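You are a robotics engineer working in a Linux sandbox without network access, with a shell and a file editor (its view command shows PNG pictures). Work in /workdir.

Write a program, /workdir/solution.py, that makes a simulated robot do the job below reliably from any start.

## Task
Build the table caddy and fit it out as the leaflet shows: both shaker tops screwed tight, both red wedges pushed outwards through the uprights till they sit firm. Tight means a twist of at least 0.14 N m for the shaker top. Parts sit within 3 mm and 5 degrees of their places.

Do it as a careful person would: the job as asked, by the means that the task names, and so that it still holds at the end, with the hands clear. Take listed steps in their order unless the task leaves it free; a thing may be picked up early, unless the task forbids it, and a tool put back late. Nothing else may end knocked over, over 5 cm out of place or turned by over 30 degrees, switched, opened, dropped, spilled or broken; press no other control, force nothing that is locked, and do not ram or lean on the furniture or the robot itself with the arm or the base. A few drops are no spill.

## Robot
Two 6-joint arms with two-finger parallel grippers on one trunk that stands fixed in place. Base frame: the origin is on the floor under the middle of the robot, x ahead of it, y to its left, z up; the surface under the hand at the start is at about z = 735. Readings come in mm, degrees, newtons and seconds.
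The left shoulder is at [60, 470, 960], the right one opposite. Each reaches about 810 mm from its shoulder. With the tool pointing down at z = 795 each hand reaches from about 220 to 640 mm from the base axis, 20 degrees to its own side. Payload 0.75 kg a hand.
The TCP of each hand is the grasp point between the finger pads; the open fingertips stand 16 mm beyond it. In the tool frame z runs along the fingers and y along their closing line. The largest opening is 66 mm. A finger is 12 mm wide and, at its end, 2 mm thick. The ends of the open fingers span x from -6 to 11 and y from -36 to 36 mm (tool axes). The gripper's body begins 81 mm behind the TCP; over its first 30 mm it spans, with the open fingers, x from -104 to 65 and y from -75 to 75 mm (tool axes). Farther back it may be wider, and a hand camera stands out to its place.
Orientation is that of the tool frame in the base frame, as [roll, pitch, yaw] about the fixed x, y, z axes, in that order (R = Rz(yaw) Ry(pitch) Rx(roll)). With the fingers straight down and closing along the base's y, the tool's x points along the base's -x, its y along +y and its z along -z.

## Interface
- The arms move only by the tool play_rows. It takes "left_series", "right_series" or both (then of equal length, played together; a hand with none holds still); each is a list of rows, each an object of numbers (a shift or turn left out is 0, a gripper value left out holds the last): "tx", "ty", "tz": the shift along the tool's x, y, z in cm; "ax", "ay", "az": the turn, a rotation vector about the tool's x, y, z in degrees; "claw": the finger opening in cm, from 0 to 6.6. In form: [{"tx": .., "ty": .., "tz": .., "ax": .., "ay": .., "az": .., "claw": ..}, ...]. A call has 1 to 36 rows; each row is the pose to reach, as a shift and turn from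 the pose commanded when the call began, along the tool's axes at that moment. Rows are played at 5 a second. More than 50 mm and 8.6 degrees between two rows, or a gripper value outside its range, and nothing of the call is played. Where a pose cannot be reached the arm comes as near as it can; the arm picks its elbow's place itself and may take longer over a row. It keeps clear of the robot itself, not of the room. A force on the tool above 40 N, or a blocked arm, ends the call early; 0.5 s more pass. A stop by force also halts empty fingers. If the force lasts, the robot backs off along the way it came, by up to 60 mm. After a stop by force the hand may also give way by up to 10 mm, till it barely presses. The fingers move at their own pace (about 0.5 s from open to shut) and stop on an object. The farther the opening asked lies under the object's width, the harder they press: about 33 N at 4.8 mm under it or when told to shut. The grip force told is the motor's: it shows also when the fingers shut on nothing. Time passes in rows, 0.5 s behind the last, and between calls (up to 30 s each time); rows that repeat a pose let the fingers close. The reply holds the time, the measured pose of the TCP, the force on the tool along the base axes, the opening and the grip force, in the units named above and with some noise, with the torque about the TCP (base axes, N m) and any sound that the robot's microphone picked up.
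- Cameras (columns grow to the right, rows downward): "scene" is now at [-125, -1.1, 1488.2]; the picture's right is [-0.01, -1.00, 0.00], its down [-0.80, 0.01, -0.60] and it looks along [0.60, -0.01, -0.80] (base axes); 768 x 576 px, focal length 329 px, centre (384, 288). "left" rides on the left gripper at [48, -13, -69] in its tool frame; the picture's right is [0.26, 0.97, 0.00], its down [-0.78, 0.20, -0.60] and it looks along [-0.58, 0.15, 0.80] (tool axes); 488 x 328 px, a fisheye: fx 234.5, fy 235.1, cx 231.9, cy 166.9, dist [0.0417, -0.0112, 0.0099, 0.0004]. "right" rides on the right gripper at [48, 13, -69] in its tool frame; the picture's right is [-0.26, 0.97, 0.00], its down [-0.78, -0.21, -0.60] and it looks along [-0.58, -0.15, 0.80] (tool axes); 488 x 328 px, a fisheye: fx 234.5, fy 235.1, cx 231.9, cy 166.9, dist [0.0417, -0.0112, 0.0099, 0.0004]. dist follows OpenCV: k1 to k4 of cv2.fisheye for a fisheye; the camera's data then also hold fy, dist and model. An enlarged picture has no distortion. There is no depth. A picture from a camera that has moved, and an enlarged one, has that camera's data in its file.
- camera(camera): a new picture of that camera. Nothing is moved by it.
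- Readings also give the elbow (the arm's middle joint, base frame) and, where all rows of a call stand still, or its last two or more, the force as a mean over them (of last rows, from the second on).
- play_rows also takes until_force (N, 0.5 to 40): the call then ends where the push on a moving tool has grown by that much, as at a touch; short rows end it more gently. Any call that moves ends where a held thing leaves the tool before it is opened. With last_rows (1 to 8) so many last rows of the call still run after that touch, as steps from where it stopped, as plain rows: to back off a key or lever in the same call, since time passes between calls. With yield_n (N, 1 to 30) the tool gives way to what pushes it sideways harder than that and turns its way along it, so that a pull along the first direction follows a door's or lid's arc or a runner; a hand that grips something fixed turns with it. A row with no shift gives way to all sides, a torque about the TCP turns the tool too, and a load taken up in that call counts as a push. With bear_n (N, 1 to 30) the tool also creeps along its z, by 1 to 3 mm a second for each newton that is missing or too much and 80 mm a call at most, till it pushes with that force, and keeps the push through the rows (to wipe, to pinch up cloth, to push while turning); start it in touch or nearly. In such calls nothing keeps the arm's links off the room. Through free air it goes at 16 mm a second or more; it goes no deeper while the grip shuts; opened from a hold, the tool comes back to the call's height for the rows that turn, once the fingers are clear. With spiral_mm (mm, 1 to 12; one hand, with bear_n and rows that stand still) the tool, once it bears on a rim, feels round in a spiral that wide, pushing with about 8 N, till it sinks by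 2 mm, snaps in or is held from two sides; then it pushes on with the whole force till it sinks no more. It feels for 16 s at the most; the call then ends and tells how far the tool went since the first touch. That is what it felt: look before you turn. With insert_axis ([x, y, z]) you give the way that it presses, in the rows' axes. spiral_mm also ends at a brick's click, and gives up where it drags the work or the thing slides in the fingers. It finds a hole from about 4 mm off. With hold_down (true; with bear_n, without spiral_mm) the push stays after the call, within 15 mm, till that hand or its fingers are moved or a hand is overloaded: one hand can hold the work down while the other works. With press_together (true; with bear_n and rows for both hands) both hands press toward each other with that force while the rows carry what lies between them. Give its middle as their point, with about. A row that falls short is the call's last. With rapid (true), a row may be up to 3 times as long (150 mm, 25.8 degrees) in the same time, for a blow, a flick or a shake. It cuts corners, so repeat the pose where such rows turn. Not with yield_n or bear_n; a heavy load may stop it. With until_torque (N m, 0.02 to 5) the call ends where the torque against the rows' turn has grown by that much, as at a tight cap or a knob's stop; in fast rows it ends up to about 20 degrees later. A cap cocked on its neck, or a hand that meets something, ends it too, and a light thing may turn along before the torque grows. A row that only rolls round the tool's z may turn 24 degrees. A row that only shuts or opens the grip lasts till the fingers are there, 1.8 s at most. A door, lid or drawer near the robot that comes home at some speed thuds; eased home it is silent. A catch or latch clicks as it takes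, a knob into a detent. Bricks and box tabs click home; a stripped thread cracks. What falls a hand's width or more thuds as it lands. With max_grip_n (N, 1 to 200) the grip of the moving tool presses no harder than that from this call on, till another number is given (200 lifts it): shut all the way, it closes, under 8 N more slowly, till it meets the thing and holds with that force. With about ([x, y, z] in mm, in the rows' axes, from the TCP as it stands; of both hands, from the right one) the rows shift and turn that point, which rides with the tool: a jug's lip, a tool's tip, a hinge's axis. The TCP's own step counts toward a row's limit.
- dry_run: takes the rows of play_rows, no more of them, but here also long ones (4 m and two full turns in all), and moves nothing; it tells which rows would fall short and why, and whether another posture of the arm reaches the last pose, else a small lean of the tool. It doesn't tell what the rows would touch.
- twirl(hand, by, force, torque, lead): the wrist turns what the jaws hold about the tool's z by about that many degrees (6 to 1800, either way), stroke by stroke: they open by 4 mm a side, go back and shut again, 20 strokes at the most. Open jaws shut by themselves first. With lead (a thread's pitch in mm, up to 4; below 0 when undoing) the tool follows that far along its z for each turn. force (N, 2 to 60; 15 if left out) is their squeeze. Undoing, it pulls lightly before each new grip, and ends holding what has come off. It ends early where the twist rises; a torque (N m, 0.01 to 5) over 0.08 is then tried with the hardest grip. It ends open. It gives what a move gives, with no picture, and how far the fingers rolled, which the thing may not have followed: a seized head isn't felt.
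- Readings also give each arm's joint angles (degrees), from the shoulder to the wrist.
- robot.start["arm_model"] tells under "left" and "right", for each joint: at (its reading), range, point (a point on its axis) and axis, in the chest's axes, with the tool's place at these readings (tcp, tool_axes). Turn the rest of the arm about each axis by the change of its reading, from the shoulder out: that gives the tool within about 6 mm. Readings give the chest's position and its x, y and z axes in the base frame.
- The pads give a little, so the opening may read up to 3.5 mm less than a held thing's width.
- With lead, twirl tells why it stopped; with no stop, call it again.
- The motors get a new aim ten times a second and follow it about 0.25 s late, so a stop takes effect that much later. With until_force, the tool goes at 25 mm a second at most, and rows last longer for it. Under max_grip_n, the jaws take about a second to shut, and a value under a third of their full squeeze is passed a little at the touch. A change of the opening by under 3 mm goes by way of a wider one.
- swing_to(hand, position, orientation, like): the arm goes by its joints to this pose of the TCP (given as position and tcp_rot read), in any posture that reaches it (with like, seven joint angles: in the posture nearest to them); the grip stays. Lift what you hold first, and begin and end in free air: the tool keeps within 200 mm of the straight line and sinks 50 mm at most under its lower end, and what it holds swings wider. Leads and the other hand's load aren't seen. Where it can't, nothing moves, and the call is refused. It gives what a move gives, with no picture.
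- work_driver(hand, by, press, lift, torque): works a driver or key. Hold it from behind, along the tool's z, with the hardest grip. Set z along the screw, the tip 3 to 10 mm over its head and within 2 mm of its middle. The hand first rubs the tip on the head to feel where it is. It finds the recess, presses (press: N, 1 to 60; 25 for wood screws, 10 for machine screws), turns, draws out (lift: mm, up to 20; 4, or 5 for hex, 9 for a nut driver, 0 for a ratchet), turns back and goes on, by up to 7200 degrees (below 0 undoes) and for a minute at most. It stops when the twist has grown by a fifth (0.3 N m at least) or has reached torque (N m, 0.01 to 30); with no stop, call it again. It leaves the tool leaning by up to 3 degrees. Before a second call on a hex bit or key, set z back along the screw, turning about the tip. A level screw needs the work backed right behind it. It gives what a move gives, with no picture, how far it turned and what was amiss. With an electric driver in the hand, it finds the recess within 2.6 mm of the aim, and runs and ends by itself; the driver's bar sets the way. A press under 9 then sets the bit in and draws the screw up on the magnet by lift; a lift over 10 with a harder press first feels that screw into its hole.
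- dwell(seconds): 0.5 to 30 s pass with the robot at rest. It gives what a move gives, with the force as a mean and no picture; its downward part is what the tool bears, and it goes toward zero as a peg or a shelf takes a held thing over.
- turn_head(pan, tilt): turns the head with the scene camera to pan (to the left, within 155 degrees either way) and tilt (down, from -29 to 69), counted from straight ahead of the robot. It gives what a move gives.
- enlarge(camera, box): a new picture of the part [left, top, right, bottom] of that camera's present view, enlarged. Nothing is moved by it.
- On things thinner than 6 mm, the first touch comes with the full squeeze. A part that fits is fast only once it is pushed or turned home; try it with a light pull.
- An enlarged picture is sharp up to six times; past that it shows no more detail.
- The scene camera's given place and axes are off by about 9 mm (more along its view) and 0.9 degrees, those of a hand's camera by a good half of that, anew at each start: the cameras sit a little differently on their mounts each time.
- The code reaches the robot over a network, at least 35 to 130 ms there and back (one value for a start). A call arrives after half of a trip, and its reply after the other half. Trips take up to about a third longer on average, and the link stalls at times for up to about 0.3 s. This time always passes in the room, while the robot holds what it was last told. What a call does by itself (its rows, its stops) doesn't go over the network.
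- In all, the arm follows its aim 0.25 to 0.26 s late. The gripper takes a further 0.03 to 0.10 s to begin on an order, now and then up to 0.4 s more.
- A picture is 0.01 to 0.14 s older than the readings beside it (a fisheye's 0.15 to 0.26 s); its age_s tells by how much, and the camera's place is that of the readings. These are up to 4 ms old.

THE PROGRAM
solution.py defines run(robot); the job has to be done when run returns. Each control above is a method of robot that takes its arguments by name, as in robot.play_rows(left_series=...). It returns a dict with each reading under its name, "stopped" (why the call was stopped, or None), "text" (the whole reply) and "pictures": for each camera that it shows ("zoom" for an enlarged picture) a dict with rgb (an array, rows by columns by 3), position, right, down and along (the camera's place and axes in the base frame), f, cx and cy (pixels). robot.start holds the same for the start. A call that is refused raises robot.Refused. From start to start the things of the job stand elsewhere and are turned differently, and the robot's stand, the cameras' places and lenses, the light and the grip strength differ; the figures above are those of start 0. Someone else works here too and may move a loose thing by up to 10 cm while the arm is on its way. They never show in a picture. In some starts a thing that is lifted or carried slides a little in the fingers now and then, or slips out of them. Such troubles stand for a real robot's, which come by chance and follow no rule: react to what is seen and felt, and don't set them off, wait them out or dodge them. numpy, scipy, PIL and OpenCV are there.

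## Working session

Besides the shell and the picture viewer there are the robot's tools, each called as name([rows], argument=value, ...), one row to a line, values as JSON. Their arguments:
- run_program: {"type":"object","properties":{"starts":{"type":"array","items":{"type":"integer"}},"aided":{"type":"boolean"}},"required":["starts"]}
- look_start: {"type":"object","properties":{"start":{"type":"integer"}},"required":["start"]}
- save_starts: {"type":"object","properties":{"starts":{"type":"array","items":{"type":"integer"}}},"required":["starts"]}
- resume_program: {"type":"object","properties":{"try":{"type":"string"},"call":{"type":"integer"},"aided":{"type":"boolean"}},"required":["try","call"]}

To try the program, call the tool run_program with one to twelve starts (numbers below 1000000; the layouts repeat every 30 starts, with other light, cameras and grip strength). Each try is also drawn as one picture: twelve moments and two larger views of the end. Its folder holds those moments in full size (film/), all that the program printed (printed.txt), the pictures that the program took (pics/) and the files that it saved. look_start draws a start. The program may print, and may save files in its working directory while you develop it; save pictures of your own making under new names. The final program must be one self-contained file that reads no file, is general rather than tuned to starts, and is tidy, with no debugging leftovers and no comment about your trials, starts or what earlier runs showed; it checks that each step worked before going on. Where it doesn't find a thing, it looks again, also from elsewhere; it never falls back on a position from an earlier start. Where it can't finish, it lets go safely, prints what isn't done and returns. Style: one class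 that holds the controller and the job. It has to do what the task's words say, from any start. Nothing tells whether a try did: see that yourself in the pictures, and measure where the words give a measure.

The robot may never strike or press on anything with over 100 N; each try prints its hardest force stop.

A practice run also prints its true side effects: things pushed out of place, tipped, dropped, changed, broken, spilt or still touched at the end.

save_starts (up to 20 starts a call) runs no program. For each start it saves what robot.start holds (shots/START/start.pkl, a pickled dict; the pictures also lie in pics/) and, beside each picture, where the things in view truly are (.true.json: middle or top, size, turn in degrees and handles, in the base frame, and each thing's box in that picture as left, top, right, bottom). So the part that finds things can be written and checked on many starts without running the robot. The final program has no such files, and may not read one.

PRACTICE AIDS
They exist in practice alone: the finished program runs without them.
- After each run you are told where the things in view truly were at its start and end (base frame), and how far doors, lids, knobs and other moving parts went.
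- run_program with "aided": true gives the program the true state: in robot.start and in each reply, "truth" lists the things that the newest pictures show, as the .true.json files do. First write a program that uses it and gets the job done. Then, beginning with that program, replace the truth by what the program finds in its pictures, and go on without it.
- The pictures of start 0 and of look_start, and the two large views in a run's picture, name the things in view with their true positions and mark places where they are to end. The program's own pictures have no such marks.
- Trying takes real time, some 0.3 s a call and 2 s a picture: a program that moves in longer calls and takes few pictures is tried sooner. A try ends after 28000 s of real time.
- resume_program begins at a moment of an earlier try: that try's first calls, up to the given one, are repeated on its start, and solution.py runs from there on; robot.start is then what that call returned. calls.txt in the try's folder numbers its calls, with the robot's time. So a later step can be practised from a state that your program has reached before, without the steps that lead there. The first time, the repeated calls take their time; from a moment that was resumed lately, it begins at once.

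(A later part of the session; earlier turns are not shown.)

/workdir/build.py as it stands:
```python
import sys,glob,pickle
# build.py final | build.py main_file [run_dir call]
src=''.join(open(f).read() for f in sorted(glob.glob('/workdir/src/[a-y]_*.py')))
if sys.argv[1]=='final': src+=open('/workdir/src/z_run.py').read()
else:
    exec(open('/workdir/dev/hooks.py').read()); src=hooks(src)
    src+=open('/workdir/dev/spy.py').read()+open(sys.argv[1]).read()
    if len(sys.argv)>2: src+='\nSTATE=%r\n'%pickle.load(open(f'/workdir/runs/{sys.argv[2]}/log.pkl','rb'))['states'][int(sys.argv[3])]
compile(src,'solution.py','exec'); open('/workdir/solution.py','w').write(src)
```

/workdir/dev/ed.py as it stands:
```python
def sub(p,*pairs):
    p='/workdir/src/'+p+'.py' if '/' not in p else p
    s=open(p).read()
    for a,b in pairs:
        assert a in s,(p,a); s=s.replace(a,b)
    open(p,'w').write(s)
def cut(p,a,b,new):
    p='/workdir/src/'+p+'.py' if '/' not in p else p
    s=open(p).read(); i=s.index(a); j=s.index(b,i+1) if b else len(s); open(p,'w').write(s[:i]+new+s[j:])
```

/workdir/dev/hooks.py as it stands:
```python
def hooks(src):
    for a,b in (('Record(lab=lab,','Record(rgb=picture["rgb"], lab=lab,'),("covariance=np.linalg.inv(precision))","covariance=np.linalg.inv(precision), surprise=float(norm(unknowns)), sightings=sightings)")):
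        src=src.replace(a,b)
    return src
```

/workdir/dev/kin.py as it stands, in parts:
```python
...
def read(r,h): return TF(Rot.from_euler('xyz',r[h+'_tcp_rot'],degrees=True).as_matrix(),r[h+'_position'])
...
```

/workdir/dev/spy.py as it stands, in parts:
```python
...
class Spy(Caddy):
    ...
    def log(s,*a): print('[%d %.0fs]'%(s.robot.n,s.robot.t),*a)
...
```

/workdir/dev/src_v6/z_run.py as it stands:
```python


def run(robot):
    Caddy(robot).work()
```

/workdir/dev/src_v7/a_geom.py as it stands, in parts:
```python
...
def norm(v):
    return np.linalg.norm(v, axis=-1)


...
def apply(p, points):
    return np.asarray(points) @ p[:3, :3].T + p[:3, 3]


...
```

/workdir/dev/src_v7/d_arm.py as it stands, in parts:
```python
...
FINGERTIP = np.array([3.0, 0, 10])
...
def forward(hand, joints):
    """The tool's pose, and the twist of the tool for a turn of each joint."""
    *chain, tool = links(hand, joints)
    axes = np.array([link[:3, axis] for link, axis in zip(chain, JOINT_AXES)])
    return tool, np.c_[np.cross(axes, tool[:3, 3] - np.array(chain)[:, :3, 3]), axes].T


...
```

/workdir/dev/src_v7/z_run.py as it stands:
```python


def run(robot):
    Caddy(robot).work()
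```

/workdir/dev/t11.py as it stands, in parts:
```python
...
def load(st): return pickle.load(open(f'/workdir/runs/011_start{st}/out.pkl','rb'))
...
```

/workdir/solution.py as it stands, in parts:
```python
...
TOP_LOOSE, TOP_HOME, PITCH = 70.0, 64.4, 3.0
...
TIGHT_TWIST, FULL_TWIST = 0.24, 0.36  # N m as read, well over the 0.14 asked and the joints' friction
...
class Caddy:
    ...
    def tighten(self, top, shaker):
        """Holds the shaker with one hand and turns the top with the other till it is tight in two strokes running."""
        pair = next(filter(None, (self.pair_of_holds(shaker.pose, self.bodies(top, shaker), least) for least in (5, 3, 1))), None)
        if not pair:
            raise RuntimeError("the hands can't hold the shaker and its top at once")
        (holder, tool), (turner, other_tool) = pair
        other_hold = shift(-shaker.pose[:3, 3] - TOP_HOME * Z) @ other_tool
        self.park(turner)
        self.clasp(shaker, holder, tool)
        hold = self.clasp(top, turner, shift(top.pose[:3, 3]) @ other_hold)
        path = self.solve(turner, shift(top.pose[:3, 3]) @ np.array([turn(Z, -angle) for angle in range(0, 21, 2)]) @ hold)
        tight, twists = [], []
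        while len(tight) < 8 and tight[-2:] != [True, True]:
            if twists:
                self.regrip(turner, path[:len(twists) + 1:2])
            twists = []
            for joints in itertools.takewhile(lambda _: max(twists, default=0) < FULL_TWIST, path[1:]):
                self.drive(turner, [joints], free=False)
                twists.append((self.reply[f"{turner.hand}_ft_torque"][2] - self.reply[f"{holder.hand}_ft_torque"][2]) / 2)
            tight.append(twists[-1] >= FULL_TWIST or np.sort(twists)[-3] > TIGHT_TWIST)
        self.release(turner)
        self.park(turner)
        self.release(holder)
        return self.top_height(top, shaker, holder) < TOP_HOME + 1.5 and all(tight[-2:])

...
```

```bash
cd /workdir && ls src; cat src/i_handle.py
```

```text
a_geom.py
b_shapes.py
c_vision.py
d_arm.py
e_parts.py
f_find.py
g_control.py
h_see.py
i_handle.py
j_job.py
z_run.py

    # ------------------------------------------------------------ planning grasps

    def grasp_costs(self, arm, thing, place, rise, obstacles, grasps):
        """The cost of each grasp on each like turn of a part at that place; infinite where it is of no use."""
        kind, picking_up = thing.kind, place is thing.pose
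        tools = place @ kind.turns @ (grasps.aims if picking_up else grasps.holds)[:, None]
        costs = np.full(tools.shape[:2], np.inf)
        which, turns = np.nonzero(tools[..., 2, 2] < 0.1)
        tools = tools[which, turns]
        stages = np.array([tools @ shift(0, 0, -back) for back in (0, 20, kind.stand_off)] + [shift(0, 0, rise) @ tools])
        joints = self.solve(arm, stages)
        spare = leeway(joints).min(0)
        cost = (grasps.costs[which] + (np.arccos(np.clip(-tools[:, 2, 2], -1, 1)) / 0.5) ** 2
                + np.maximum(12 - spare, 0) / 6)
        usable = np.flatnonzero((spare > max(1 - self.attempt, -4)) & (np.ptp(joints, axis=0).max(1) < 1.3))
        beyond_view = np.clip(np.linalg.inv(grasps.holds[which])[:, 0, 3] - HAND_CAMERA[0, 0], 0, 60)
        for postures in joints:
            beads = self.arm_beads(arm, postures[usable], grasps.openings[which[usable]])
            fingers, rest = (clearance(group, obstacles, 16).min(1) for group in beads)
            rest = np.minimum(rest, trunk_room(arm.hand, postures[usable]))
            blind = hides(beads[1], place[:3, 3], self.scene[:3, 3]) * (0.1 + beyond_view[usable] / 15)
            cost[usable] += np.maximum(5 - fingers, 0) / 2 + (16 - rest) / 8 + blind
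            usable = usable[(fingers > 1) & (rest > 4)]
        shut, _ = self.arm_beads(arm, joints[0][usable], grasps.widths[which[usable]])
        usable = usable[clearance(shut, obstacles, 16).min(1) > -2]
        costs[which[usable], turns[usable]] = cost[usable]
        return costs

    def options(self, thing, place, rise=LIFT, bodies=None, grasps=None):
        obstacles = [*(bodies or self.bodies(thing)), (BENCH.shape, self.table.pose)]
        return np.array([self.grasp_costs(arm, thing, place, rise, obstacles, grasps or thing.kind.grasps)
                         for arm in self.arms.values()])

    def seat_options(self, thing, step, station, bodies=None):
        seat, entry = station @ step.seat, shift(step.entries[0] * step.way)
        return self.options(thing, seat, 0, bodies) / 2 + self.options(thing, seat @ entry, LIFT, bodies) / 2

    def new_plan(self, thing, side, grasps, which, twin):
        return Record(arm=list(self.arms.values())[side], hold=grasps.holds[which], aim=grasps.aims[which],
                      width=grasps.widths[which], opening=grasps.openings[which], turn=thing.kind.turns[twin],
                      stand_off=thing.kind.stand_off)

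    def best_plan(self, thing, picks, place, sets, grasps=None):
        """The cheapest arm and grasp that serve both to pick the part and to set it at that place, if any."""
        total = picks.min(2) + sets.min(2)
        side, which = np.unravel_index(total.argmin(), total.shape)
        if np.isinf(total[side, which]):
            return None
        plan = self.new_plan(thing, side, grasps or thing.kind.grasps, which, picks[side, which].argmin())
        plan.cost, plan.place = total[side, which], place @ thing.kind.turns[sets[side, which].argmin()]
        return plan

    def spots(self, thing, rest, hands):
        """Free places on the table for a part lying so, the handiest for those pairs of arms first."""
        spots = self.table.pose @ planar(self.random.uniform([-350, -640, 0, 0], [100, 640, 0, 2 * np.pi], (3000, 4))) @ rest
        spots = spots[self.on_table(carried(spots, thing.kind.shape.corners[::3]), 25).all(1)]
        room = clearance(carried(spots, thing.kind.beads), self.bodies(thing) + self.reserved, 70).min(1)
        centres = spots[:, :3] @ [*thing.kind.shape.centre, 1]
        costs = ((70 - room) / 15 + norm(centres - centre_of(thing)) / 300
                 + 4 * ~in_sight(centres, self.scene[:3, 3], self.bodies(thing) + self.reserved)
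                 + sum((stretch(centres)[able].min(0) / 70) ** 2 for able in hands))
        order = [k for k in np.argsort(costs) if room[k] > 22][:150]
        return list(zip(spots[order], costs[order]))

    def shelves(self, thing):
        """Places on the built-in plate, over the pot's hole, where one arm can leave a holder for the other."""
        if thing.kind is not HOLDER or not self.occupant(STEPS[2]) or any(pot.step for pot in self.all_of(POT)):
            return []
        return [(self.base.pose @ shift(0, ROUND_ROW, LEVELS[2]) @ turn(Z, angle), 6) for angle in range(0, 90, 15)]

    # ------------------------------------------------------------ handling

    def reach(self, thing, plan):
        """Brings the open fingers round a part."""
        arm = plan.arm
        thing.pose = thing.pose @ plan.turn
        self.travel(arm, thing.pose @ plan.aim @ shift(0, 0, -plan.stand_off), plan.opening)
        planned = thing.pose
        if not self.sight(thing, arm):
            self.lose(thing)
            self.detect(thing, [self.photograph(arm.hand, centre_of(thing), 150)], thing.kind.rests[:1])
        if thing in self.missing or not alike(thing.kind, thing.pose, planned, 10, 10):
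            raise RuntimeError(f"the {thing.kind.name} is not where it was")
        arm.plan = plan
        self.settle(arm, thing.pose @ plan.aim @ shift(0, 0, -19))
        self.glide(arm, thing.pose @ plan.aim, 8, free=False)
        miss = local(thing.pose @ plan.aim, self.tool(arm)[:3, 3])
        if miss[2] < -5 or norm(miss) > 9:
            raise RuntimeError(f"the fingers don't get round the {thing.kind.name}")

    def shut(self, arm):
        self.set_opening(arm, 0)
        if not -4.5 < arm.width - arm.plan.width < 3:
            raise RuntimeError(f"the {arm.hand} hand missed its grasp")

    def take_hold(self, thing, plan):
        arm = plan.arm
        self.park(self.other(arm))
        self.reach(thing, plan)
        self.shut(arm)
        thing.pose = thing.pose @ plan.aim @ inverse(plan.hold)
        arm.load, arm.grip, plan.origin = thing, inverse(self.tool(arm)) @ thing.pose, thing.pose

    def pick(self, thing, plan, rise=LIFT):
        self.take_hold(thing, plan)
        self.glide(plan.arm, shift(0, 0, rise) @ self.tool(plan.arm), 10)
        self.sight_load(plan.arm)

    def release(self, arm):
        """Opens the fingers and draws them back the way they came."""
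        plan, arm.plan, arm.load = arm.plan, None, None
        self.set_opening(arm, max(plan.opening, arm.width + 6))
        self.glide(arm, self.tool(arm) @ shift(0, 0, -plan.stand_off))

    def set_down(self, arm, place, anyhow=False):
        """Puts the load at that place; with anyhow also if it isn't seen, or meets something early."""
        thing = arm.load
        self.travel(arm, shift(0, 0, LIFT) @ place @ inverse(arm.grip))
        with suppress(*[RuntimeError] * anyhow):
            self.sight_load(arm)
        self.settle(arm, shift(0, 0, 19) @ place @ inverse(arm.grip), arm.grip[:3, 3], 1.2)
        self.ease(arm, shift(0, 0, -2) @ place @ inverse(arm.grip), -Z)
        if thing.pose[2, 3] > place[2, 3] + 7 and not anyhow:
            raise RuntimeError(f"the {thing.kind.name} does not get down")
        self.release(arm)
        thing.pose = place
        if not self.sight(thing, arm):
            raise RuntimeError(f"the {thing.kind.name} did not stay where it was put")

    def set_aside(self, thing, wanted):
        """Moves a part to a free place from which one of the wanted grasps can take it, or else turns it over."""
        picks, plans = self.options(thing, thing.pose), []
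        if np.isinf(wanted).all():
            raise RuntimeError(f"no hand can bring the {thing.kind.name} to its place")
        if np.isinf(picks).all() or thing.kind is PLATE:
            return self.uncover(thing, wanted if thing.kind is PLATE else np.zeros_like(wanted))
        hands = [np.isfinite(costs).any((1, 2)) for costs in (picks, wanted)]
        for rest in thing.kind.rests:
            righted = rest[2, 2] > thing.pose[2, 2] + 0.5
            for spot, cost in self.shelves(thing) + self.spots(thing, rest, hands):
                sets = self.options(thing, spot, bodies=self.bodies(thing) + self.reserved)
                plan, sequel = self.best_plan(thing, picks, spot, sets), self.best_plan(thing, sets, spot, wanted)
                if plan and (sequel or righted):
                    plans.append((cost + plan.cost + (sequel.cost if sequel else 500), plan))
                if sum(cost < 500 for cost, _ in plans) >= 10:
                    break
            if any(cost < 500 for cost, _ in plans):
                break
        if not plans:
            raise RuntimeError(f"there is no place to set the {thing.kind.name} down")
        plan = min(plans, key=lambda pair: pair[0])[1]
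        self.pick(thing, plan)
        self.set_down(plan.arm, plan.place)

    def movable(self):
        """The small parts that are not built in."""
        return [thing for thing in self.things if thing.kind not in (BASE, PLATE, RACK, UPRIGHT) and thing.step is None]

    def clear_away(self, thing):
        self.set_aside(thing, self.options(thing, shift(0, 0, 260) @ self.station, 0))

    def uncover(self, thing, wanted):
        """Clears away a neighbour that keeps the wanted grasps from a part."""
        near = sorted(self.movable(), key=lambda other: norm(centre_of(other) - centre_of(thing)))[:4]
        near = [other for other in near if np.isfinite(self.options(other, other.pose).min())]
        for gone in [[other] for other in near] + [near]:
            if gone and self.best_plan(thing, self.options(thing, thing.pose, bodies=self.bodies(thing, *gone)), thing.pose, wanted):
                return self.clear_away(gone[0])
        self.lose(thing)
        raise RuntimeError(f"the {thing.kind.name} can't be grasped")

    def rub(self, arm, goal, way):
        """Circles round the goal with a light push, so that the load finds its way in."""
        across, middle = unit(np.cross(way, X if abs(way[2]) > 0.7 else Z)), centre_of(arm.load)
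        tools = [twisted(goal, np.r_[2.5 * rotation(angle * way) @ across, 0.012 * np.sin(2 * angle) * Z], middle)
                 for angle in np.linspace(0, 3 * np.pi, 13)]
        self.drive(arm, self.solve(arm, np.array(tools + [goal])), free=False)

    def ease(self, arm, goal, way):
        """Moves the load along the way to the goal, rubbing where it catches."""
        def left():
            return (goal - self.tool(arm))[:3, 3] @ way

        def stage(length):
            return shift(min(length - left(), 0) * way) @ goal

        rubs = 0
        while rubs < 2:
            before = left()
            self.glide(arm, stage(26), 4 if before < 15 else 8, free=False)
            if before < 26 and left() < 5:
                return
            if before - left() < 16:
                rubs += 1
                self.rub(arm, stage(6), way)
```

```bash
cd /workdir && cat src/e_parts.py; grep -n "def pinch" -A42 src/*.py | head -80; cat dev/slides.py; awk -F'[][ ]' '$2>=99 && $2<=150' runs/042_start129/printed.txt | grep -v "measure \['s', 's', 's'\]" | cut -c1-200
```

```text
# ---------------------------------------------------------------- parts

def resting(shape, up):
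    """The pose in which a shape lies on the plane z = 0, over the origin, with that side up."""
    up = unit(up)
    across = unit(np.cross(up, X if abs(up[0]) < 0.9 else Z))
    lying = pose(np.array([np.cross(across, up), across, up]))
    return shift(*-apply(lying, shape.centre)[:2], -apply(lying, shape.corners)[:, 2].min()) @ lying


def pinch(point, axis, width, play=9.0, cost=0.0, askew=0):
    """Grasps round one closing line. Fingers that come askew turn the part as they shut."""
    axis = unit(axis)
    across = unit(np.cross(axis, -Z))
    upright = pose(np.c_[across, axis, np.cross(across, axis)], point)
    tools = [turn(Z, flip) @ turn(Y, tilt) @ shift(-FINGERTIP) for flip in (0, 180) for tilt in range(-180, 180, 10)]
    return [(upright @ tool, upright @ turn(Z, askew) @ tool, width, min(width + 2 * play, FULL_OPENING), cost)
            for tool in tools]


def new_grasps(rows, place=np.eye(4)):
    """holds are the tool's poses on the held part, aims those on the part before the fingers shut."""
    holds, aims, widths, openings, costs = map(np.array, zip(*rows))
    return Record(holds=place @ holds, aims=place @ aims, widths=widths, openings=openings, costs=costs)


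def possible_grasps(rows, part):
    """The grasps in which the hand keeps clear of the part itself; those that blind its camera cost more."""
    every = new_grasps(rows)
    beads = [beads for hand in SIDE for beads in gripper_beads(hand, every.holds, every.openings)]
    grasps = new_grasps(list(itertools.compress(rows, clearance(np.concatenate(beads, 1), part).min(1) > -0.5)))
    grasps.costs = grasps.costs + (50 - clearance(carried(grasps.holds, HAND_CAMERA), part, 50)[:, 0]) / 6
    return grasps


def new_kind(name, shape, colour, ups, symmetry, pinches=(), stand_off=55.0):
    """colour: the middle and spread of its log(red / green) and log(green / blue), less the table's."""
    kind = Record(name=name, shape=shape, colour=np.array(colour), symmetry=symmetry, stand_off=stand_off,
                  rests=[resting(shape, up) for up in ups],
                  turns=np.array([turn(Z, 360 * k / symmetry) for k in range(symmetry)]))
    points = surface_points(shape)
    kind.beads = np.c_[points, np.zeros(len(points))]
    if pinches:
        kind.grasps = possible_grasps(sum(pinches, []), [(shape, np.eye(4))])
    return kind


BASE = new_kind("base", slotted_shape(256, 200, 16, (12.4, 30.4), 1.37), [(0.22, 0.38), (0.09, 0.13)], [Z], 2,
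                [pinch((121.1, 0, 10), X, 13.8, 3.5)], 45)
PLATE = new_kind("pierced plate", plate_shape(), [(0.04, 0.11), (0.05, 0.07)], [Z], 1,
                 [pinch((0, -85.9, z), Y, 28.2, 7, cost) for z, cost in ((1, 0), (4, 2), (8, 8))])
BAR = new_kind("handle bar", slotted_shape(270, 36, 14, (13.15, 25), 1.47), [(0.21, 0.37), (0.09, 0.13)], [Z, Y], 2,
               [pinch((0, 0, 10), Y, 36), pinch((40, 0, 10), Y, 36, cost=2), pinch((124.8, 0, 10), X, 20.4, 4, 5)])
UPRIGHT = new_kind("upright", upright_shape(), [(0.42, 0.38), (0.13, 0.14)], [X], 2,
                   [pinch((0, 0, 180), X, 11.6), pinch((0, 0, 150), X, 11.6, cost=1), pinch((0, 0, 170), Y, 34, cost=1),
                    pinch((0, 0, 130), Y, 34, cost=1), pinch((0, 0, 210), Y, 24, cost=5)], 85)
HOLDER = new_kind("holder", holder_shape(), [(0.8, 0.13), (0.4, 0.17)], [Z, (1, 0, 0.05), -Z], 4,
                  [pinch((30.45, 0, 86), (1, 0, -0.05), 5.1), pinch((31.1, 0, 98), (1, 0, -0.05), 5.1, cost=1.5),
                   pinch((0, 0, 18), X, 59, cost=8)])
SHAKER = new_kind("shaker", turned_shape([(21, 1.4), (21, 63), (15.83, 74), (13.86, 74)], (21, 1, 62),
                                         [(20, 0), (21, 1.4), (21, 63)], [(17, 63), (17, 71), (15.8, 74)]),
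                  [(0.12, 0.22), (0.08, 0.11)], [Z, X, -Z], 24,
                  [pinch((0, 0, 50), X, 42, 7), pinch((0, 0, 20), X, 42, cost=3)], 60)
POT = new_kind("toothpick pot", turned_shape([(16, 1.4), (16, 61), (12.83, 62)], (16, 1, 61),
                                             [(15, 0), (16, 1.4), (16, 61), (15, 62)]),
               [(-0.11, 0.56), (0.12, 0.27)], [Z, X, -Z], 24,
               [pinch((0, 0, 50), X, 32), pinch((0, 0, 16), X, 32, cost=3)])
TOP = new_kind("shaker top", turned_shape([(21, 0), (21, 12.35), (18.1, 15.55)], (21, 0, 13),
                                          [(21, 0), (21, 12.35), (18.1, 15.55)]),
               [(0.32, 0.22), (0.09, 0.12)], [Z, X, -Z], 24, [pinch((0, 0, 12), X, 42, 6), pinch((0, 0, 5), X, 42, cost=3)], 45)
WEDGE = new_kind("wedge", wedge_shape(), [(0.74, 0.17), (0.26, 0.15)], [Z, Y, -Y, (-0.145, 0, -1)], 1,
                 [pinch((-18, 0, 10), Y, 10), pinch((-18, 0, 12), Y, 10, 4, 3), pinch((10, 0, 9.5), Y, 10, 4, 4),
                  pinch((0, 0, 9.5), X, 56, cost=4), *[pinch((-16, 0, 10), Y, 10, 10, 6, askew) for askew in (-22, 22)]])
RACK = new_kind("rack", rack_shape(), [(0.1, 0.23), (0.07, 0.1)], [Z], 2)
LEAFLET = new_kind("leaflet", slab_shape(297, 420, -16, 0, 8), [(-0.07, -0.08), (0.08, 0.08)], [(0.86, 0, 0.51)], 1)
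BENCH = new_kind("table", slab_shape(720, 1299, -32, 0, 8), [(0, 0), (0.06, 0.06)], [Z], 2)
BATTENS = block_shape(*[[(89 * side, 101 * side), (-85, 85), (-16, -0.5)] for side in (-1, 1)])
BACK_OF_TABLE = block_shape([(170, 400), (-650, 650), (115, 290)], [(210, 400), (-650, 650), (0, 115)])
RACK_SOCKETS = [shift(x, 0, 3) for x in (-40, 40)]

TOP_LOOSE, TOP_HOME, PITCH = 70.0, 64.4, 3.0

# Tool poses on a wedge in which one finger is behind its head and the other outside the upright.
SQUEEZES = new_grasps(pinch((0, 0, 0), X, 42, 12), shift(-8, 0, 18) @ turn(Y, -10))


def new_steps(kind, x, y, z, guide, entries, way=Z, stop=-2):
    """A part goes to its seat on the base against the way. So far before the seat it enters its guide, and it stops."""
    return [Record(name=f"{word}{kind.name}", kind=kind, seat=shift(x * side, y, z) @ turn(Z, 90 - 90 * side),
                   guide=guide, entries=entries, way=np.array(way), stop=stop)
            for word, side in ((("left ", -1), ("right ", 1)) if x else (("", 1),))]


# The leaflet, with the round holes to the robot.
STEPS = [*new_steps(UPRIGHT, POST, 0, 1, BASE, [15]),
         *new_steps(PLATE, 0, 0, 46, UPRIGHT, [183, 140]),
         *new_steps(HOLDER, SQUARE_PITCH, SQUARE_ROW, 16, PLATE, [38]),
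         *new_steps(POT, 0, ROUND_ROW, 16, PLATE, [38]),
         *new_steps(SHAKER, ROUND_PITCH, ROUND_ROW, 16, PLATE, [38]),
         *new_steps(TOP, ROUND_PITCH, ROUND_ROW, 16 + TOP_LOOSE, SHAKER, [4]),
         *new_steps(BAR, 0, 0, 186, UPRIGHT, [43]),
         *new_steps(WEDGE, 100.5, 0, 200, UPRIGHT, [26], way=(-1, 0, 0.07), stop=2)]


src/e_parts.py:11:def pinch(point, axis, width, play=9.0, cost=0.0, askew=0):
src/e_parts.py-12-    """Grasps round one closing line. Fingers that come askew turn the part as they shut."""
src/e_parts.py-13-    axis = unit(axis)
src/e_parts.py-14-    across = unit(np.cross(axis, -Z))
src/e_parts.py-15-    upright = pose(np.c_[across, axis, np.cross(across, axis)], point)
src/e_parts.py-16-    tools = [turn(Z, flip) @ turn(Y, tilt) @ shift(-FINGERTIP) for flip in (0, 180) for tilt in range(-180, 180, 10)]
src/e_parts.py-17-    return [(upright @ tool, upright @ turn(Z, askew) @ tool, width, min(width + 2 * play, FULL_OPENING), cost)
src/e_parts.py-18-            for tool in tools]
src/e_parts.py-19-
src/e_parts.py-20-
src/e_parts.py-21-def new_grasps(rows, place=np.eye(4)):
src/e_parts.py-22-    """holds are the tool's poses on the held part, aims those on the part before the fingers shut."""
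src/e_parts.py-23-    holds, aims, widths, openings, costs = map(np.array, zip(*rows))
src/e_parts.py-24-    return Record(holds=place @ holds, aims=place @ aims, widths=widths, openings=openings, costs=costs)
src/e_parts.py-25-
src/e_parts.py-26-
src/e_parts.py-27-def possible_grasps(rows, part):
src/e_parts.py-28-    """The grasps in which the hand keeps clear of the part itself; those that blind its camera cost more."""
src/e_parts.py-29-    every = new_grasps(rows)
src/e_parts.py-30-    beads = [beads for hand in SIDE for beads in gripper_beads(hand, every.holds, every.openings)]
src/e_parts.py-31-    grasps = new_grasps(list(itertools.compress(rows, clearance(np.concatenate(beads, 1), part).min(1) > -0.5)))
src/e_parts.py-32-    grasps.costs = grasps.costs + (50 - clearance(carried(grasps.holds, HAND_CAMERA), part, 50)[:, 0]) / 6
src/e_parts.py-33-    return grasps
src/e_parts.py-34-
src/e_parts.py-35-
src/e_parts.py-36-def new_kind(name, shape, colour, ups, symmetry, pinches=(), stand_off=55.0):
src/e_parts.py-37-    """colour: the middle and spread of its log(red / green) and log(green / blue), less the table's."""
src/e_parts.py-38-    kind = Record(name=name, shape=shape, colour=np.array(colour), symmetry=symmetry, stand_off=stand_off,
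src/e_parts.py-39-                  rests=[resting(shape, up) for up in ups],
src/e_parts.py-40-                  turns=np.array([turn(Z, 360 * k / symmetry) for k in range(symmetry)]))
src/e_parts.py-41-    points = surface_points(shape)
src/e_parts.py-42-    kind.beads = np.c_[points, np.zeros(len(points))]
src/e_parts.py-43-    if pinches:
src/e_parts.py-44-        kind.grasps = possible_grasps(sum(pinches, []), [(shape, np.eye(4))])
src/e_parts.py-45-    return kind
src/e_parts.py-46-
src/e_parts.py-47-
src/e_parts.py-48-BASE = new_kind("base", slotted_shape(256, 200, 16, (12.4, 30.4), 1.37), [(0.22, 0.38), (0.09, 0.13)], [Z], 2,
src/e_parts.py-49-                [pinch((121.1, 0, 10), X, 13.8, 3.5)], 45)
src/e_parts.py-50-PLATE = new_kind("pierced plate", plate_shape(), [(0.04, 0.11), (0.05, 0.07)], [Z], 1,
src/e_parts.py-51-                 [pinch((0, -85.9, z), Y, 28.2, 7, cost) for z, cost in ((1, 0), (4, 2), (8, 8))])
src/e_parts.py-52-BAR = new_kind("handle bar", slotted_shape(270, 36, 14, (13.15, 25), 1.47), [(0.21, 0.37), (0.09, 0.13)], [Z, Y], 2,
src/e_parts.py-53-               [pinch((0, 0, 10), Y, 36), pinch((40, 0, 10), Y, 36, cost=2), pinch((124.8, 0, 10), X, 20.4, 4, 5)])
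import re,sys,glob,numpy as np
for d in sorted(sum([glob.glob('/workdir/runs/%s_*'%p) for p in sys.argv[1:]],[])):
    held=None; k=0; out=[]; last=None; phase=''
    rows=[]
    for l in open(d+'/printed.txt'):
        m=re.match(r'\[(\d+) \d+s\] (.*)',l)
        if not m: continue
        n,t=int(m[1]),m[2]
        if t.startswith('>> pick'): held=t[8:].strip(); k=0; phase='pick'
        elif t.startswith('>> release') or t.startswith('>> recover'): held=None
        elif t.startswith('>> fit_in'): phase='fit'
        elif held and t.startswith('measure'):
            mm=re.search(r'\| '+held+r' m([\d.]+) n(\d+) \[([^\]]*)\]',t)
            if mm:
                if n!=last: k+=1
                else: rows.pop()
                last=n; rows.append((n,held,k,phase,float(mm[1]),np.array(mm[3].split(),float)))
    for n,h,k,ph,m,v in rows:
        if k>=2 and ph=='pick' and (np.linalg.norm(v[:3])>(7 if k==2 else 4) or np.linalg.norm(v[3:])>(7 if k==2 else 4) or m<0.7): out.append('%d %s k%d m%.2f %.0fmm %.0fdeg'%(n,h.split()[-1],k,m,np.linalg.norm(v[:3]),np.linalg.norm(v[3:])))
    print(d.split('/')[-1],'; '.join(out))
[99 220s] measure ['s', 'l'] m0.96 n509 s1.2 0.5s tool [-0.1  0.3  0.4 -0.1  0.   0. ] | base m0.96 n509 [ 0.  -0.1 -0.1  0.  -0.  -0. ]
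[103 227s]   drive l 6 contact err [-2.6  0.1 -1.   0.1 -0.1 -0.4] dq [-0.21 -0.64  1.51  0.2  -0.84 -0.  ] F [-8.9, 8.7, 2.1] T [0.04, 0.13, 0.01] w 20.5
[104 228s]   grip 0 w 13.5 F 24.1
[105 233s]   drive l 20 contact err [ 4.7  3.8  0.1 -0.2  0.2  2.2] dq [ 0.77  0.08 -0.24 -0.31  0.28 -1.16] F [7.1, -6.0, -4.2] T [-0.02, 0.01, 0.3] w 13.5
[106 235s]   drive l 4 contact err [ 8.3  7.3  0.  -0.7 -0.1  3.6] dq [ 1.31 -0.14  0.28 -0.02 -0.41 -2.4 ] F [8.3, -5.9, -3.0] T [0.09, 0.12, 0.48] w 13.5
[107 236s]   drive l 1 contact err [-0.7  0.3  0.2 -0.   0.1  0.2] dq [-0.02 -0.09  0.13 -0.09  0.03 -0.18] F [4.6, -3.7, -4.5] T [0.17, -0.03, 0.17] oT 0.0 w 13.5
[107 236s] >> release left
[108 237s]   grip 20.8 w 20.5 F 0.0
[111 239s] measure ['s', 'l'] m0.95 n408 s0.9 0.4s tool [0.2 0.2 0.  0.  0.  0. ] | base m0.95 n408 [ 3.  -0.5  0.  -0.  -0.   0.9]
[111 239s] >> install left upright
[116 249s] measure ['s'] m0.57 n529 s2.6 0.3s  | handle bar m0.25 n287 [-6.9  0.2 -0.9 -0.3 -0.2 -0.3] | base m0.95 n242 [-0.   0.1  0.   0.   0.   0. ]
[116 249s] measure ['s'] m0.97 n572 s5.5 0.2s  | handle bar m0.97 n289 [-12.8  -0.9 -17.7   0.6  -0.5  -8. ] | base m0.96 n282 [ 0.   0.1  0.  -0.   0.   0. ]
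[116 249s] >> set_aside handle bar
[116 249s] >> pick handle bar
[119 258s] measure ['s', 'r'] m0.90 n739 s3.0 0.4s tool [-0.6  0.4  0.8  0.   0.2 -0.2] | handle bar m0.87 n509 [ 0.1 -0.1 -0.1 -0.  -0.  -0. ] | base m0.98 n168 [ 0.2  0.1  0.  -0.   0.   0. ]
[122 264s]   drive r 6 contact err [ 0.4 -0.7 -0.1 -0.1  0.1 -0.1] dq [-0.09  0.    0.    0.06  0.14 -0.02] F [1.1, -0.3, 2.2] T [-0.12, 0.11, 0.01] w 28.4
[123 265s]   grip 0 w 19.7 F 23.9
[126 267s] measure ['s', 'r'] m0.94 n427 s2.3 0.3s tool [ 0.1  0.2 -0.3 -0.  -0.   0. ] | handle bar m0.94 n337 [ 0.8 -1.2 -0.8 -0.4 -0.7 -0.2] | base m1.00 n45 [-0.4 -0.1 -0.   0.   0.  -0.1]
[126 267s] >> set_down right
[130 277s] measure ['s', 'r'] m0.93 n473 s1.3 0.3s tool [-0.1  0.1 -0.3 -0.   0.1 -0. ] | handle bar m0.96 n357 [-0.3  0.  -0.9 -0.   0.1 -0.1]
[133 282s]   drive r 6 contact err [ 0.7 -0.2  1.7  0.1 -0.1  0.3] dq [-0.03 -0.16 -0.15  0.14  0.28 -0.41] F [0.7, -0.7, 7.8] T [0.11, 0.29, 0.02] w 19.7
[133 282s] >> release right
[134 284s]   grip 28.4 w 28.6 F 0.0
[137 286s] measure ['s', 'r'] m0.90 n609 s1.1 0.3s tool [ 0.2 -0.1 -0.  -0.  -0.1 -0. ] | handle bar m0.90 n485 [0.5 0.5 0.1 0.  0.  0.4]
[140 286s] >> pick upright
[143 292s] measure ['s', 'r'] m0.87 n618 s0.9 0.3s tool [ 0.2  0.1 -0.   0.   0.1 -0. ] | upright m0.93 n419 [-0.1 -0.1 -0.1 -0.   0.  -0. ]
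[145 296s]   drive r 6 contact err [ 0.6 -0.7  0.6  0.   0.2  0.1] dq [-0.11  0.19 -0.46 -0.04  0.46  0.06] F [-0.3, -0.8, 2.6] T [-0.05, 0.14, 0.08] w 51.6
[146 298s]   grip 0 w 33.2 F 23.6
[149 300s] measure ['s', 'r'] m0.90 n469 s0.8 0.3s tool [ 0.1  0.1  0.1  0.  -0.  -0.1] | upright m0.91 n385 [-0.2  0.3 -0.  -0.   0.3  0.1]
```

```bash
cd /workdir && python3 dev/slides.py 033 035 037 042 | awk 'NF>1' | cut -c1-170; cat dev/lib.py | head -20; cat > dev/edge.py <<'E'
import sys,glob,pickle,re
sys.path.insert(0,'/workdir/dev')
from lib import *
from collections import defaultdict
tot=defaultdict(list)
for d in sorted(sum([glob.glob('/workdir/runs/%s_*'%p) for p in sys.argv[1:]],[])):
    L=pickle.load(open(d+'/log.pkl','rb'))['servo']
    ups=[forward(s['h'],s['q0'])[0][:3,3] for s in L if s['load']=='upright']
    edge=round((ups[0][0]+8-570)/25)*25+570+40-360
    for s in L:
        if s['load'] and s['free'] and s['load']!='base':
            P=np.array([apply(forward(s['h'],q)[0],FINGERTIP) for q in s['path']])
            tot[s['load']]+=[(p[0]-edge,p[2]-735) for p in P]
for k,v in tot.items():
    v=np.array(v); print(k,len(v),'off %.3f <30 %.3f <60 %.3f'%tuple((v[:,0]<t).mean() for t in (0,30,60)),'height pct',np.percentile(v[:,1],[25,50,75,95]).round())
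E
python3 dev/edge.py 035 037
```

```text
033_start12 91 bar k3 m0.80 32mm 2deg
033_start21 157 upright k3 m0.93 5mm 1deg
033_start23 625 top k3 m0.90 6mm 1deg
033_start27 134 wedge k2 m0.94 4mm 8deg; 138 wedge k3 m0.93 4mm 9deg; 854 wedge k3 m0.96 2mm 4deg
033_start29 246 plate k3 m0.92 4mm 5deg
035_start46 280 holder k3 m0.85 7mm 1deg; 313 holder k2 m0.29 1mm 3deg
035_start49 159 upright k3 m0.93 8mm 1deg; 497 top k3 m0.88 5mm 1deg
035_start51 790 bar k3 m0.98 4mm 0deg
035_start53 198 plate k2 m0.92 9mm 11deg; 228 plate k2 m0.91 9mm 11deg; 255 plate k2 m0.92 8mm 10deg; 283 plate k2 m0.92 8mm 9deg; 311 plate k2 m0.91 7mm 9deg
037_start56 303 holder k3 m0.89 6mm 1deg; 391 pot k3 m0.96 5mm 1deg
037_start57 877 wedge k3 m0.93 4mm 5deg; 936 wedge k3 m0.92 4mm 6deg
037_start59 262 holder k3 m0.88 14mm 1deg; 371 holder k3 m0.94 4mm 1deg
037_start63 304 holder k3 m0.91 6mm 1deg
042_start129 447 shaker k3 m0.94 6mm 1deg
import glob,pickle,sys,time
_src=''.join(open(_f).read() for _f in sorted(glob.glob('/workdir/src/[a-y]_*.py'))); exec(open('/workdir/dev/hooks.py').read()); _src=hooks(_src); open('/tmp/all.py','w').write(_src)
exec(compile(_src,'/tmp/all.py','exec'))
np.set_printoptions(precision=2,suppress=True,linewidth=170)
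def draw(sightings,view=None,scale=1,crop=None):
    view=view or sightings[0].view
    im=cv2.resize(view.rgb[:,:,::-1],None,fx=scale,fy=scale,interpolation=cv2.INTER_CUBIC).copy()
    allp=[]
    for s in sightings:
        if s.view is not view or len(s.points)<=5: continue
        px=(project(view,local(s.camera.pose,apply(s.body.pose,s.points)))+0.5)*scale-0.5
        allp.append(px)
        fo=getattr(s,'found',None)
        if fo is None or len(fo)!=len(px): fo=np.ones(len(px))
        for p,f in zip(px,fo):
            cv2.circle(im,(int(p[0]*16),int(p[1]*16)),12,(0,255,0) if f>0.5 else (255,0,255),-1,cv2.LINE_AA,4)
    if crop and allp:
        a=np.vstack(allp); lo=np.maximum(a.min(0)-crop,0).astype(int); hi=(a.max(0)+crop).astype(int)
        im=im[lo[1]:hi[1],lo[0]:hi[0]]
    return im
pierced plate 1144 off 0.000 <30 0.022 <60 0.038 height pct [ 51. 196. 260. 302.]
holder 2763 off 0.004 <30 0.038 <60 0.157 height pct [123. 170. 238. 355.]
handle bar 2140 off 0.000 <30 0.004 <60 0.025 height pct [ 52. 129. 223. 278.]
upright 1621 off 0.000 <30 0.000 <60 0.000 height pct [189. 210. 222. 247.]
toothpick pot 1489 off 0.000 <30 0.013 <60 0.111 height pct [101. 134. 175. 220.]
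shaker 2675 off 0.000 <30 0.012 <60 0.104 height pct [ 96. 133. 171. 233.]
shaker top 2849 off 0.002 <30 0.055 <60 0.237 height pct [ 59. 111. 151. 216.]
wedge 2279 off 0.000 <30 0.006 <60 0.038 height pct [ 53. 147. 227. 259.]
```

```bash
cd /workdir && sed -e 's/^    for n,h,k,ph,m,v in rows:/    ALL+=rows\n    for n,h,k,ph,m,v in []:/' -e 's/^import re.*/&\nALL=[]/' -e '$d' dev/slides.py > /tmp/sl.py && cat >> /tmp/sl.py <<'E'
for kind in sorted({r[1] for r in ALL}):
    for k in (2,3):
        v=np.array([[np.linalg.norm(r[5][:3]),np.linalg.norm(r[5][3:])] for r in ALL if r[1]==kind and r[2]==k])
        print(kind,k,len(v),'mm',np.percentile(v[:,0],[50,90,97,100]).round(1),'deg',np.percentile(v[:,1],[50,90,97,100]).round(1))
E
python3 /tmp/sl.py 033 035 037 042; grep -n "FINGERTIP =" -B2 -A12 src/d_arm.py; for r in 039_start118 040_start129 041_start162 041_start163; do grep -n -B4 -A1 swing_to runs/$r/calls.txt | tail -n +7 | cut -d: -f2 | cut -d- -f2 | tr '\n' ';'; echo; done
```

```text
handle bar 2 73 mm [0.7 1.5 2.1 2.3] deg [0.3 0.6 0.8 1. ]
handle bar 3 73 mm [ 0.5  0.9  1.9 31.6] deg [0.3 0.8 0.9 1.6]
holder 2 95 mm [0.6 1.2 1.5 2.2] deg [0.2 0.5 1.2 2.8]
holder 3 94 mm [ 0.6  2.3  6.  14.3] deg [0.3 0.6 1.  1.4]
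pierced plate 2 46 mm [1.2 5.8 8.5 9.2] deg [ 0.4  7.6 10.5 11.1]
pierced plate 3 40 mm [0.4 0.8 3.4 4. ] deg [0.2 0.4 3.9 5. ]
shaker 2 82 mm [0.8 1.8 2.1 3.1] deg [0.2 0.4 0.5 0.6]
shaker 3 81 mm [0.3 0.6 2.1 5.7] deg [0.1 0.3 0.8 2.3]
shaker top 2 91 mm [1.1 2.1 2.6 3. ] deg [0.4 0.7 0.9 1. ]
shaker top 3 90 mm [0.5 0.9 3.1 6.1] deg [0.4 0.7 1.  3.7]
toothpick pot 2 41 mm [1.  2.  2.6 2.9] deg [0.4 0.8 1.  1.1]
toothpick pot 3 40 mm [0.3 0.8 1.8 4.8] deg [0.1 0.3 0.8 1.3]
upright 2 78 mm [0.6 1.3 1.9 2.2] deg [0.3 0.6 0.7 1.2]
upright 3 78 mm [0.5 1.  2.8 7.6] deg [0.2 0.6 0.8 0.8]
wedge 2 77 mm [0.9 2.  3.8 4.7] deg [1.  2.4 5.5 8.1]
wedge 3 76 mm [0.6 1.9 3.4 4.3] deg [0.9 3.3 4.9 8.6]
7-JOINT_AXES = (2, 1, 1, 2, 1, 2)
8-JOINT_STEPS = ((0, 0, 0), (0, 0, 0), (ELBOW_OFFSET, 0, UPPER_ARM), (0, 0, FOREARM), (0, 0, 0), (0, 0, 0))
9:FINGERTIP = np.array([3.0, 0, 10])
10-FULL_OPENING = 66.0
11-
12-
13-def shoulder(hand):
14-    return np.array([60.0, 470.0 * SIDE[hand], 960.0])
15-
16-
17-def links(hand, joints):
18-    """The poses of the six links and of the tool, for any number of postures."""
19-    joints = np.asarray(joints)
20-    poses = [shift(shoulder(hand))]
21-    for k, (axis, step) in enumerate(zip(JOINT_AXES, JOINT_STEPS)):
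767 1204.7 s play_rows;768 1204.8 s enlarge;769 1204.9 s enlarge;770 1208.0 s play_rows;771 1208.8 s swing_to;772 1210.3 s play_rows;
84 171.5 s play_rows;85 171.5 s enlarge;86 171.6 s enlarge;87 174.1 s play_rows;88 174.8 s swing_to;89 176.4 s play_rows;;107 203.0 s play_rows;108 203.1 s enlarge;109 203.1 s enlarge;110 205.9 s play_rows;111 206.7 s swing_to;112 208.2 s play_rows;
772 1283.6 s play_rows;773 1283.7 s enlarge;774 1283.8 s enlarge;775 1287.6 s play_rows;776 1288.4 s swing_to;777 1290.0 s play_rows;
783 1276.5 s play_rows;784 1276.5 s enlarge;785 1276.7 s enlarge;786 1279.5 s play_rows;787 1280.3 s swing_to;788 1281.9 s play_rows;
```

```bash
cd /workdir && for d in runs/037_*; do echo -n "${d#runs/037_} "; grep "^END" $d/printed.txt | sed 's/wall.*//' | tr '\n' ' '; grep SEEN $d/printed.txt | tail -1 | grep -o "\(wedge\|bar\) \[[^]]*\]" | tr -s ' ' | tr '\n' ' '; echo; done; grep TRUTH runs/037_start56/printed.txt | tail -1
```

```text
start53 END ok up1.0 up0.2 pl1.0 ho1.1 ho1.1 po1.0 sh0.7 sh0.3 to0.8 to0.5 ba1.0 we+0.6(0.7) we+2.5(2.6)/2  bar [ 0.4 -0.2 186.1] wedge [102.8 -0. 200. ] wedge [-101.6 0.1 200.2] 
start56 END ok up0.7 up1.1 pl1.0 ho1.2 ho1.0 po1.9 sh2.1 sh1.9 to2.1 to1.9 ba1.0 we+1.6(1.7) we+1.6(1.7)  bar [ 0.4 -0.3 186. ] wedge [101.8 -0.1 200.1] wedge [-101.5 0. 200.4] 
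start57 END ok up0.8 up0.6 pl0.0 ho0.8 ho0.8 po0.2 sh0.5 sh0.4 to0.6 to0.5 ba1.0 we+0.9(0.9) we+2.9(2.9)  bar [ 0.8 0.3 186. ] wedge [-101.3 0.4 200.1] wedge [103. -0.2 200. ] 
start58 END ok up1.1 up1.3 pl1.0 ho1.0 ho1.1 po0.9 sh0.4 sh0.5 to0.5 to0.6 ba1.0 we-1.4(1.9) we+2.6(2.7)  bar [ 0.7 -0.3 186. ] wedge [-99.9 -0.1 200.4] wedge [102.5 -0.3 200.2] 
start59 END ok up0.5 up0.6 pl1.0 ho0.7 ho0.1 po1.1 sh1.5 sh1.9 to1.6 to1.9 ba1.0 we+1.7(1.7) we+2.7(2.9)  bar [ 0.5 -0.1 186.1] wedge [-101.8 0.1 200.2] wedge [102.9 -0.4 200.1] 
start60 END ok up0.2 up0.8 pl1.0 ho1.8 ho1.9 po1.4 sh1.3 sh1.3 to1.3 to1.3 ba0.0 we+0.6(0.7) we+1.6(1.6)  bar [ 0.5 -0.4 186. ] wedge [-101. 0.3 200.2] wedge [102.5 -0.3 200.1] 
start61 END ok up0.6 up0.9 pl1.0 ho1.2 ho0.9 po1.9 sh2.1 sh2.8 to2.1 to2.8 ba1.0 we+2.7(2.7) we+0.7(0.7)  bar [ 0. 0.2 186. ] wedge [-102.1 -0.1 200.2] wedge [102.1 0.3 200.2] 
start62 END ok up0.7 up1.1 pl1.4 ho0.5 ho0.3 po0.9 sh2.1 sh1.7 to2.1 to1.8 ba1.0 we+2.6(2.7) we+0.6(0.7)  bar [ -0.2 -0.4 186. ] wedge [100.9 0.1 200.2] wedge [-102.5 -0.2 200.6] 
start63 END ok up0.9 up0.9 pl0.0 ho1.2 ho0.8 po1.0 sh1.0 sh2.0 to1.0 to2.0 ba0.0 we+0.5(0.9) we+2.5(2.6)  bar [ 0.5 -0.2 186. ] wedge [-101.2 0.2 200.2] wedge [103.2 -0.3 200.2] 
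start64 END ok up0.9 up0.5 pl1.0 ho0.4 ho0.9 po0.9 sh1.2 sh2.2 to1.2 to2.2 ba0.0 we+0.7(0.7) we+1.7(1.7)  bar [ 0.1 0.1 186. ] wedge [101.9 0.3 200.1] wedge [-101.6 0.1 200.4] 
start65 END ok up1.0 up0.1 pl0.0 ho0.2 ho0.2 po1.0 sh0.1 sh2.1 to0.3 to2.1 ba1.0 we+1.5(1.5)/2 we+1.5(1.7)  bar [ -0. -0.2 186.1] wedge [101.5 -0.2 200.2] wedge [-102.1 -0.1 200.4] 
start84 END ok up0.1 up0.9 pl1.0 ho1.3 ho1.0 po0.0 sh0.2 sh1.1 to0.3 to1.2 ba0.0 we+1.5(1.5) we+2.5(2.6)  bar [ 0.2 0.7 186.1] wedge [102.7 0.8 200.1] wedge [-102.2 0.7 200.2] 
[967 1499s] TRUTH base [401. -21. 735.] -87 | plate [-1.   0.1] z46.0 y0 t0 | bar [-0.1 -1. ] z186.0 y0 t0 | upright [107.1  -0.6] z1.0 y0 t0 | wedge [102.1  -0.3] z200.0 y0 t0 | holder [45.  56.7] z16.0 y-90 t0 | shaker [-68.  -55.5] z16.0 y67 t0 | upright [-108.1    0.7] z1.0 y0 t0 | wedge [-102.1    0.3] z200.0 y179 t0 | holder [-47.1  57.5] z16.0 y-180 t0 | shaker [ 64.1 -56.4] z16.0 y-81 t0 | pot [ -1.9 -56. ] z16.0 y-137 t0 | top [-68.  -55.5] z80.0 y64 t0 | top [ 64.1 -56.4] z80.0 y69 t0
```

```bash
cd /workdir && python3 - <<'E'
exec(open('/workdir/dev/ed.py').read())
sub('j_job',
 ("till it is tight in two strokes running.","till two strokes have found it tight."),
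 ("while len(tight) < 8 and tight[-2:] != [True, True]:","while len(tight) < 8 and sum(tight) < 2:"),
 ("np.sort(twists)[-3] > TIGHT_TWIST)","np.sort(twists)[-2] > TIGHT_TWIST)"),
 ("< TOP_HOME + 1.5 and all(tight[-2:])","< TOP_HOME + 1.5 and sum(tight) == 2"))
E
python3 build.py final && diff solution.py dev/final_v7.py; cp solution.py dev/final_v8.py; cp -r src dev/src_v8
```

```text
2202c2202
<         """Holds the shaker with one hand and turns the top with the other till two strokes have found it tight."""
---
>         """Holds the shaker with one hand and turns the top with the other till it is tight in two strokes running."""
2213c2213
<         while len(tight) < 8 and sum(tight) < 2:
---
>         while len(tight) < 8 and tight[-2:] != [True, True]:
2220c2220
<             tight.append(twists[-1] >= FULL_TWIST or np.sort(twists)[-2] > TIGHT_TWIST)
---
>             tight.append(twists[-1] >= FULL_TWIST or np.sort(twists)[-3] > TIGHT_TWIST)
2224c2224
<         return self.top_height(top, shaker, holder) < TOP_HOME + 1.5 and sum(tight) == 2
---
>         return self.top_height(top, shaker, holder) < TOP_HOME + 1.5 and all(tight[-2:])
```

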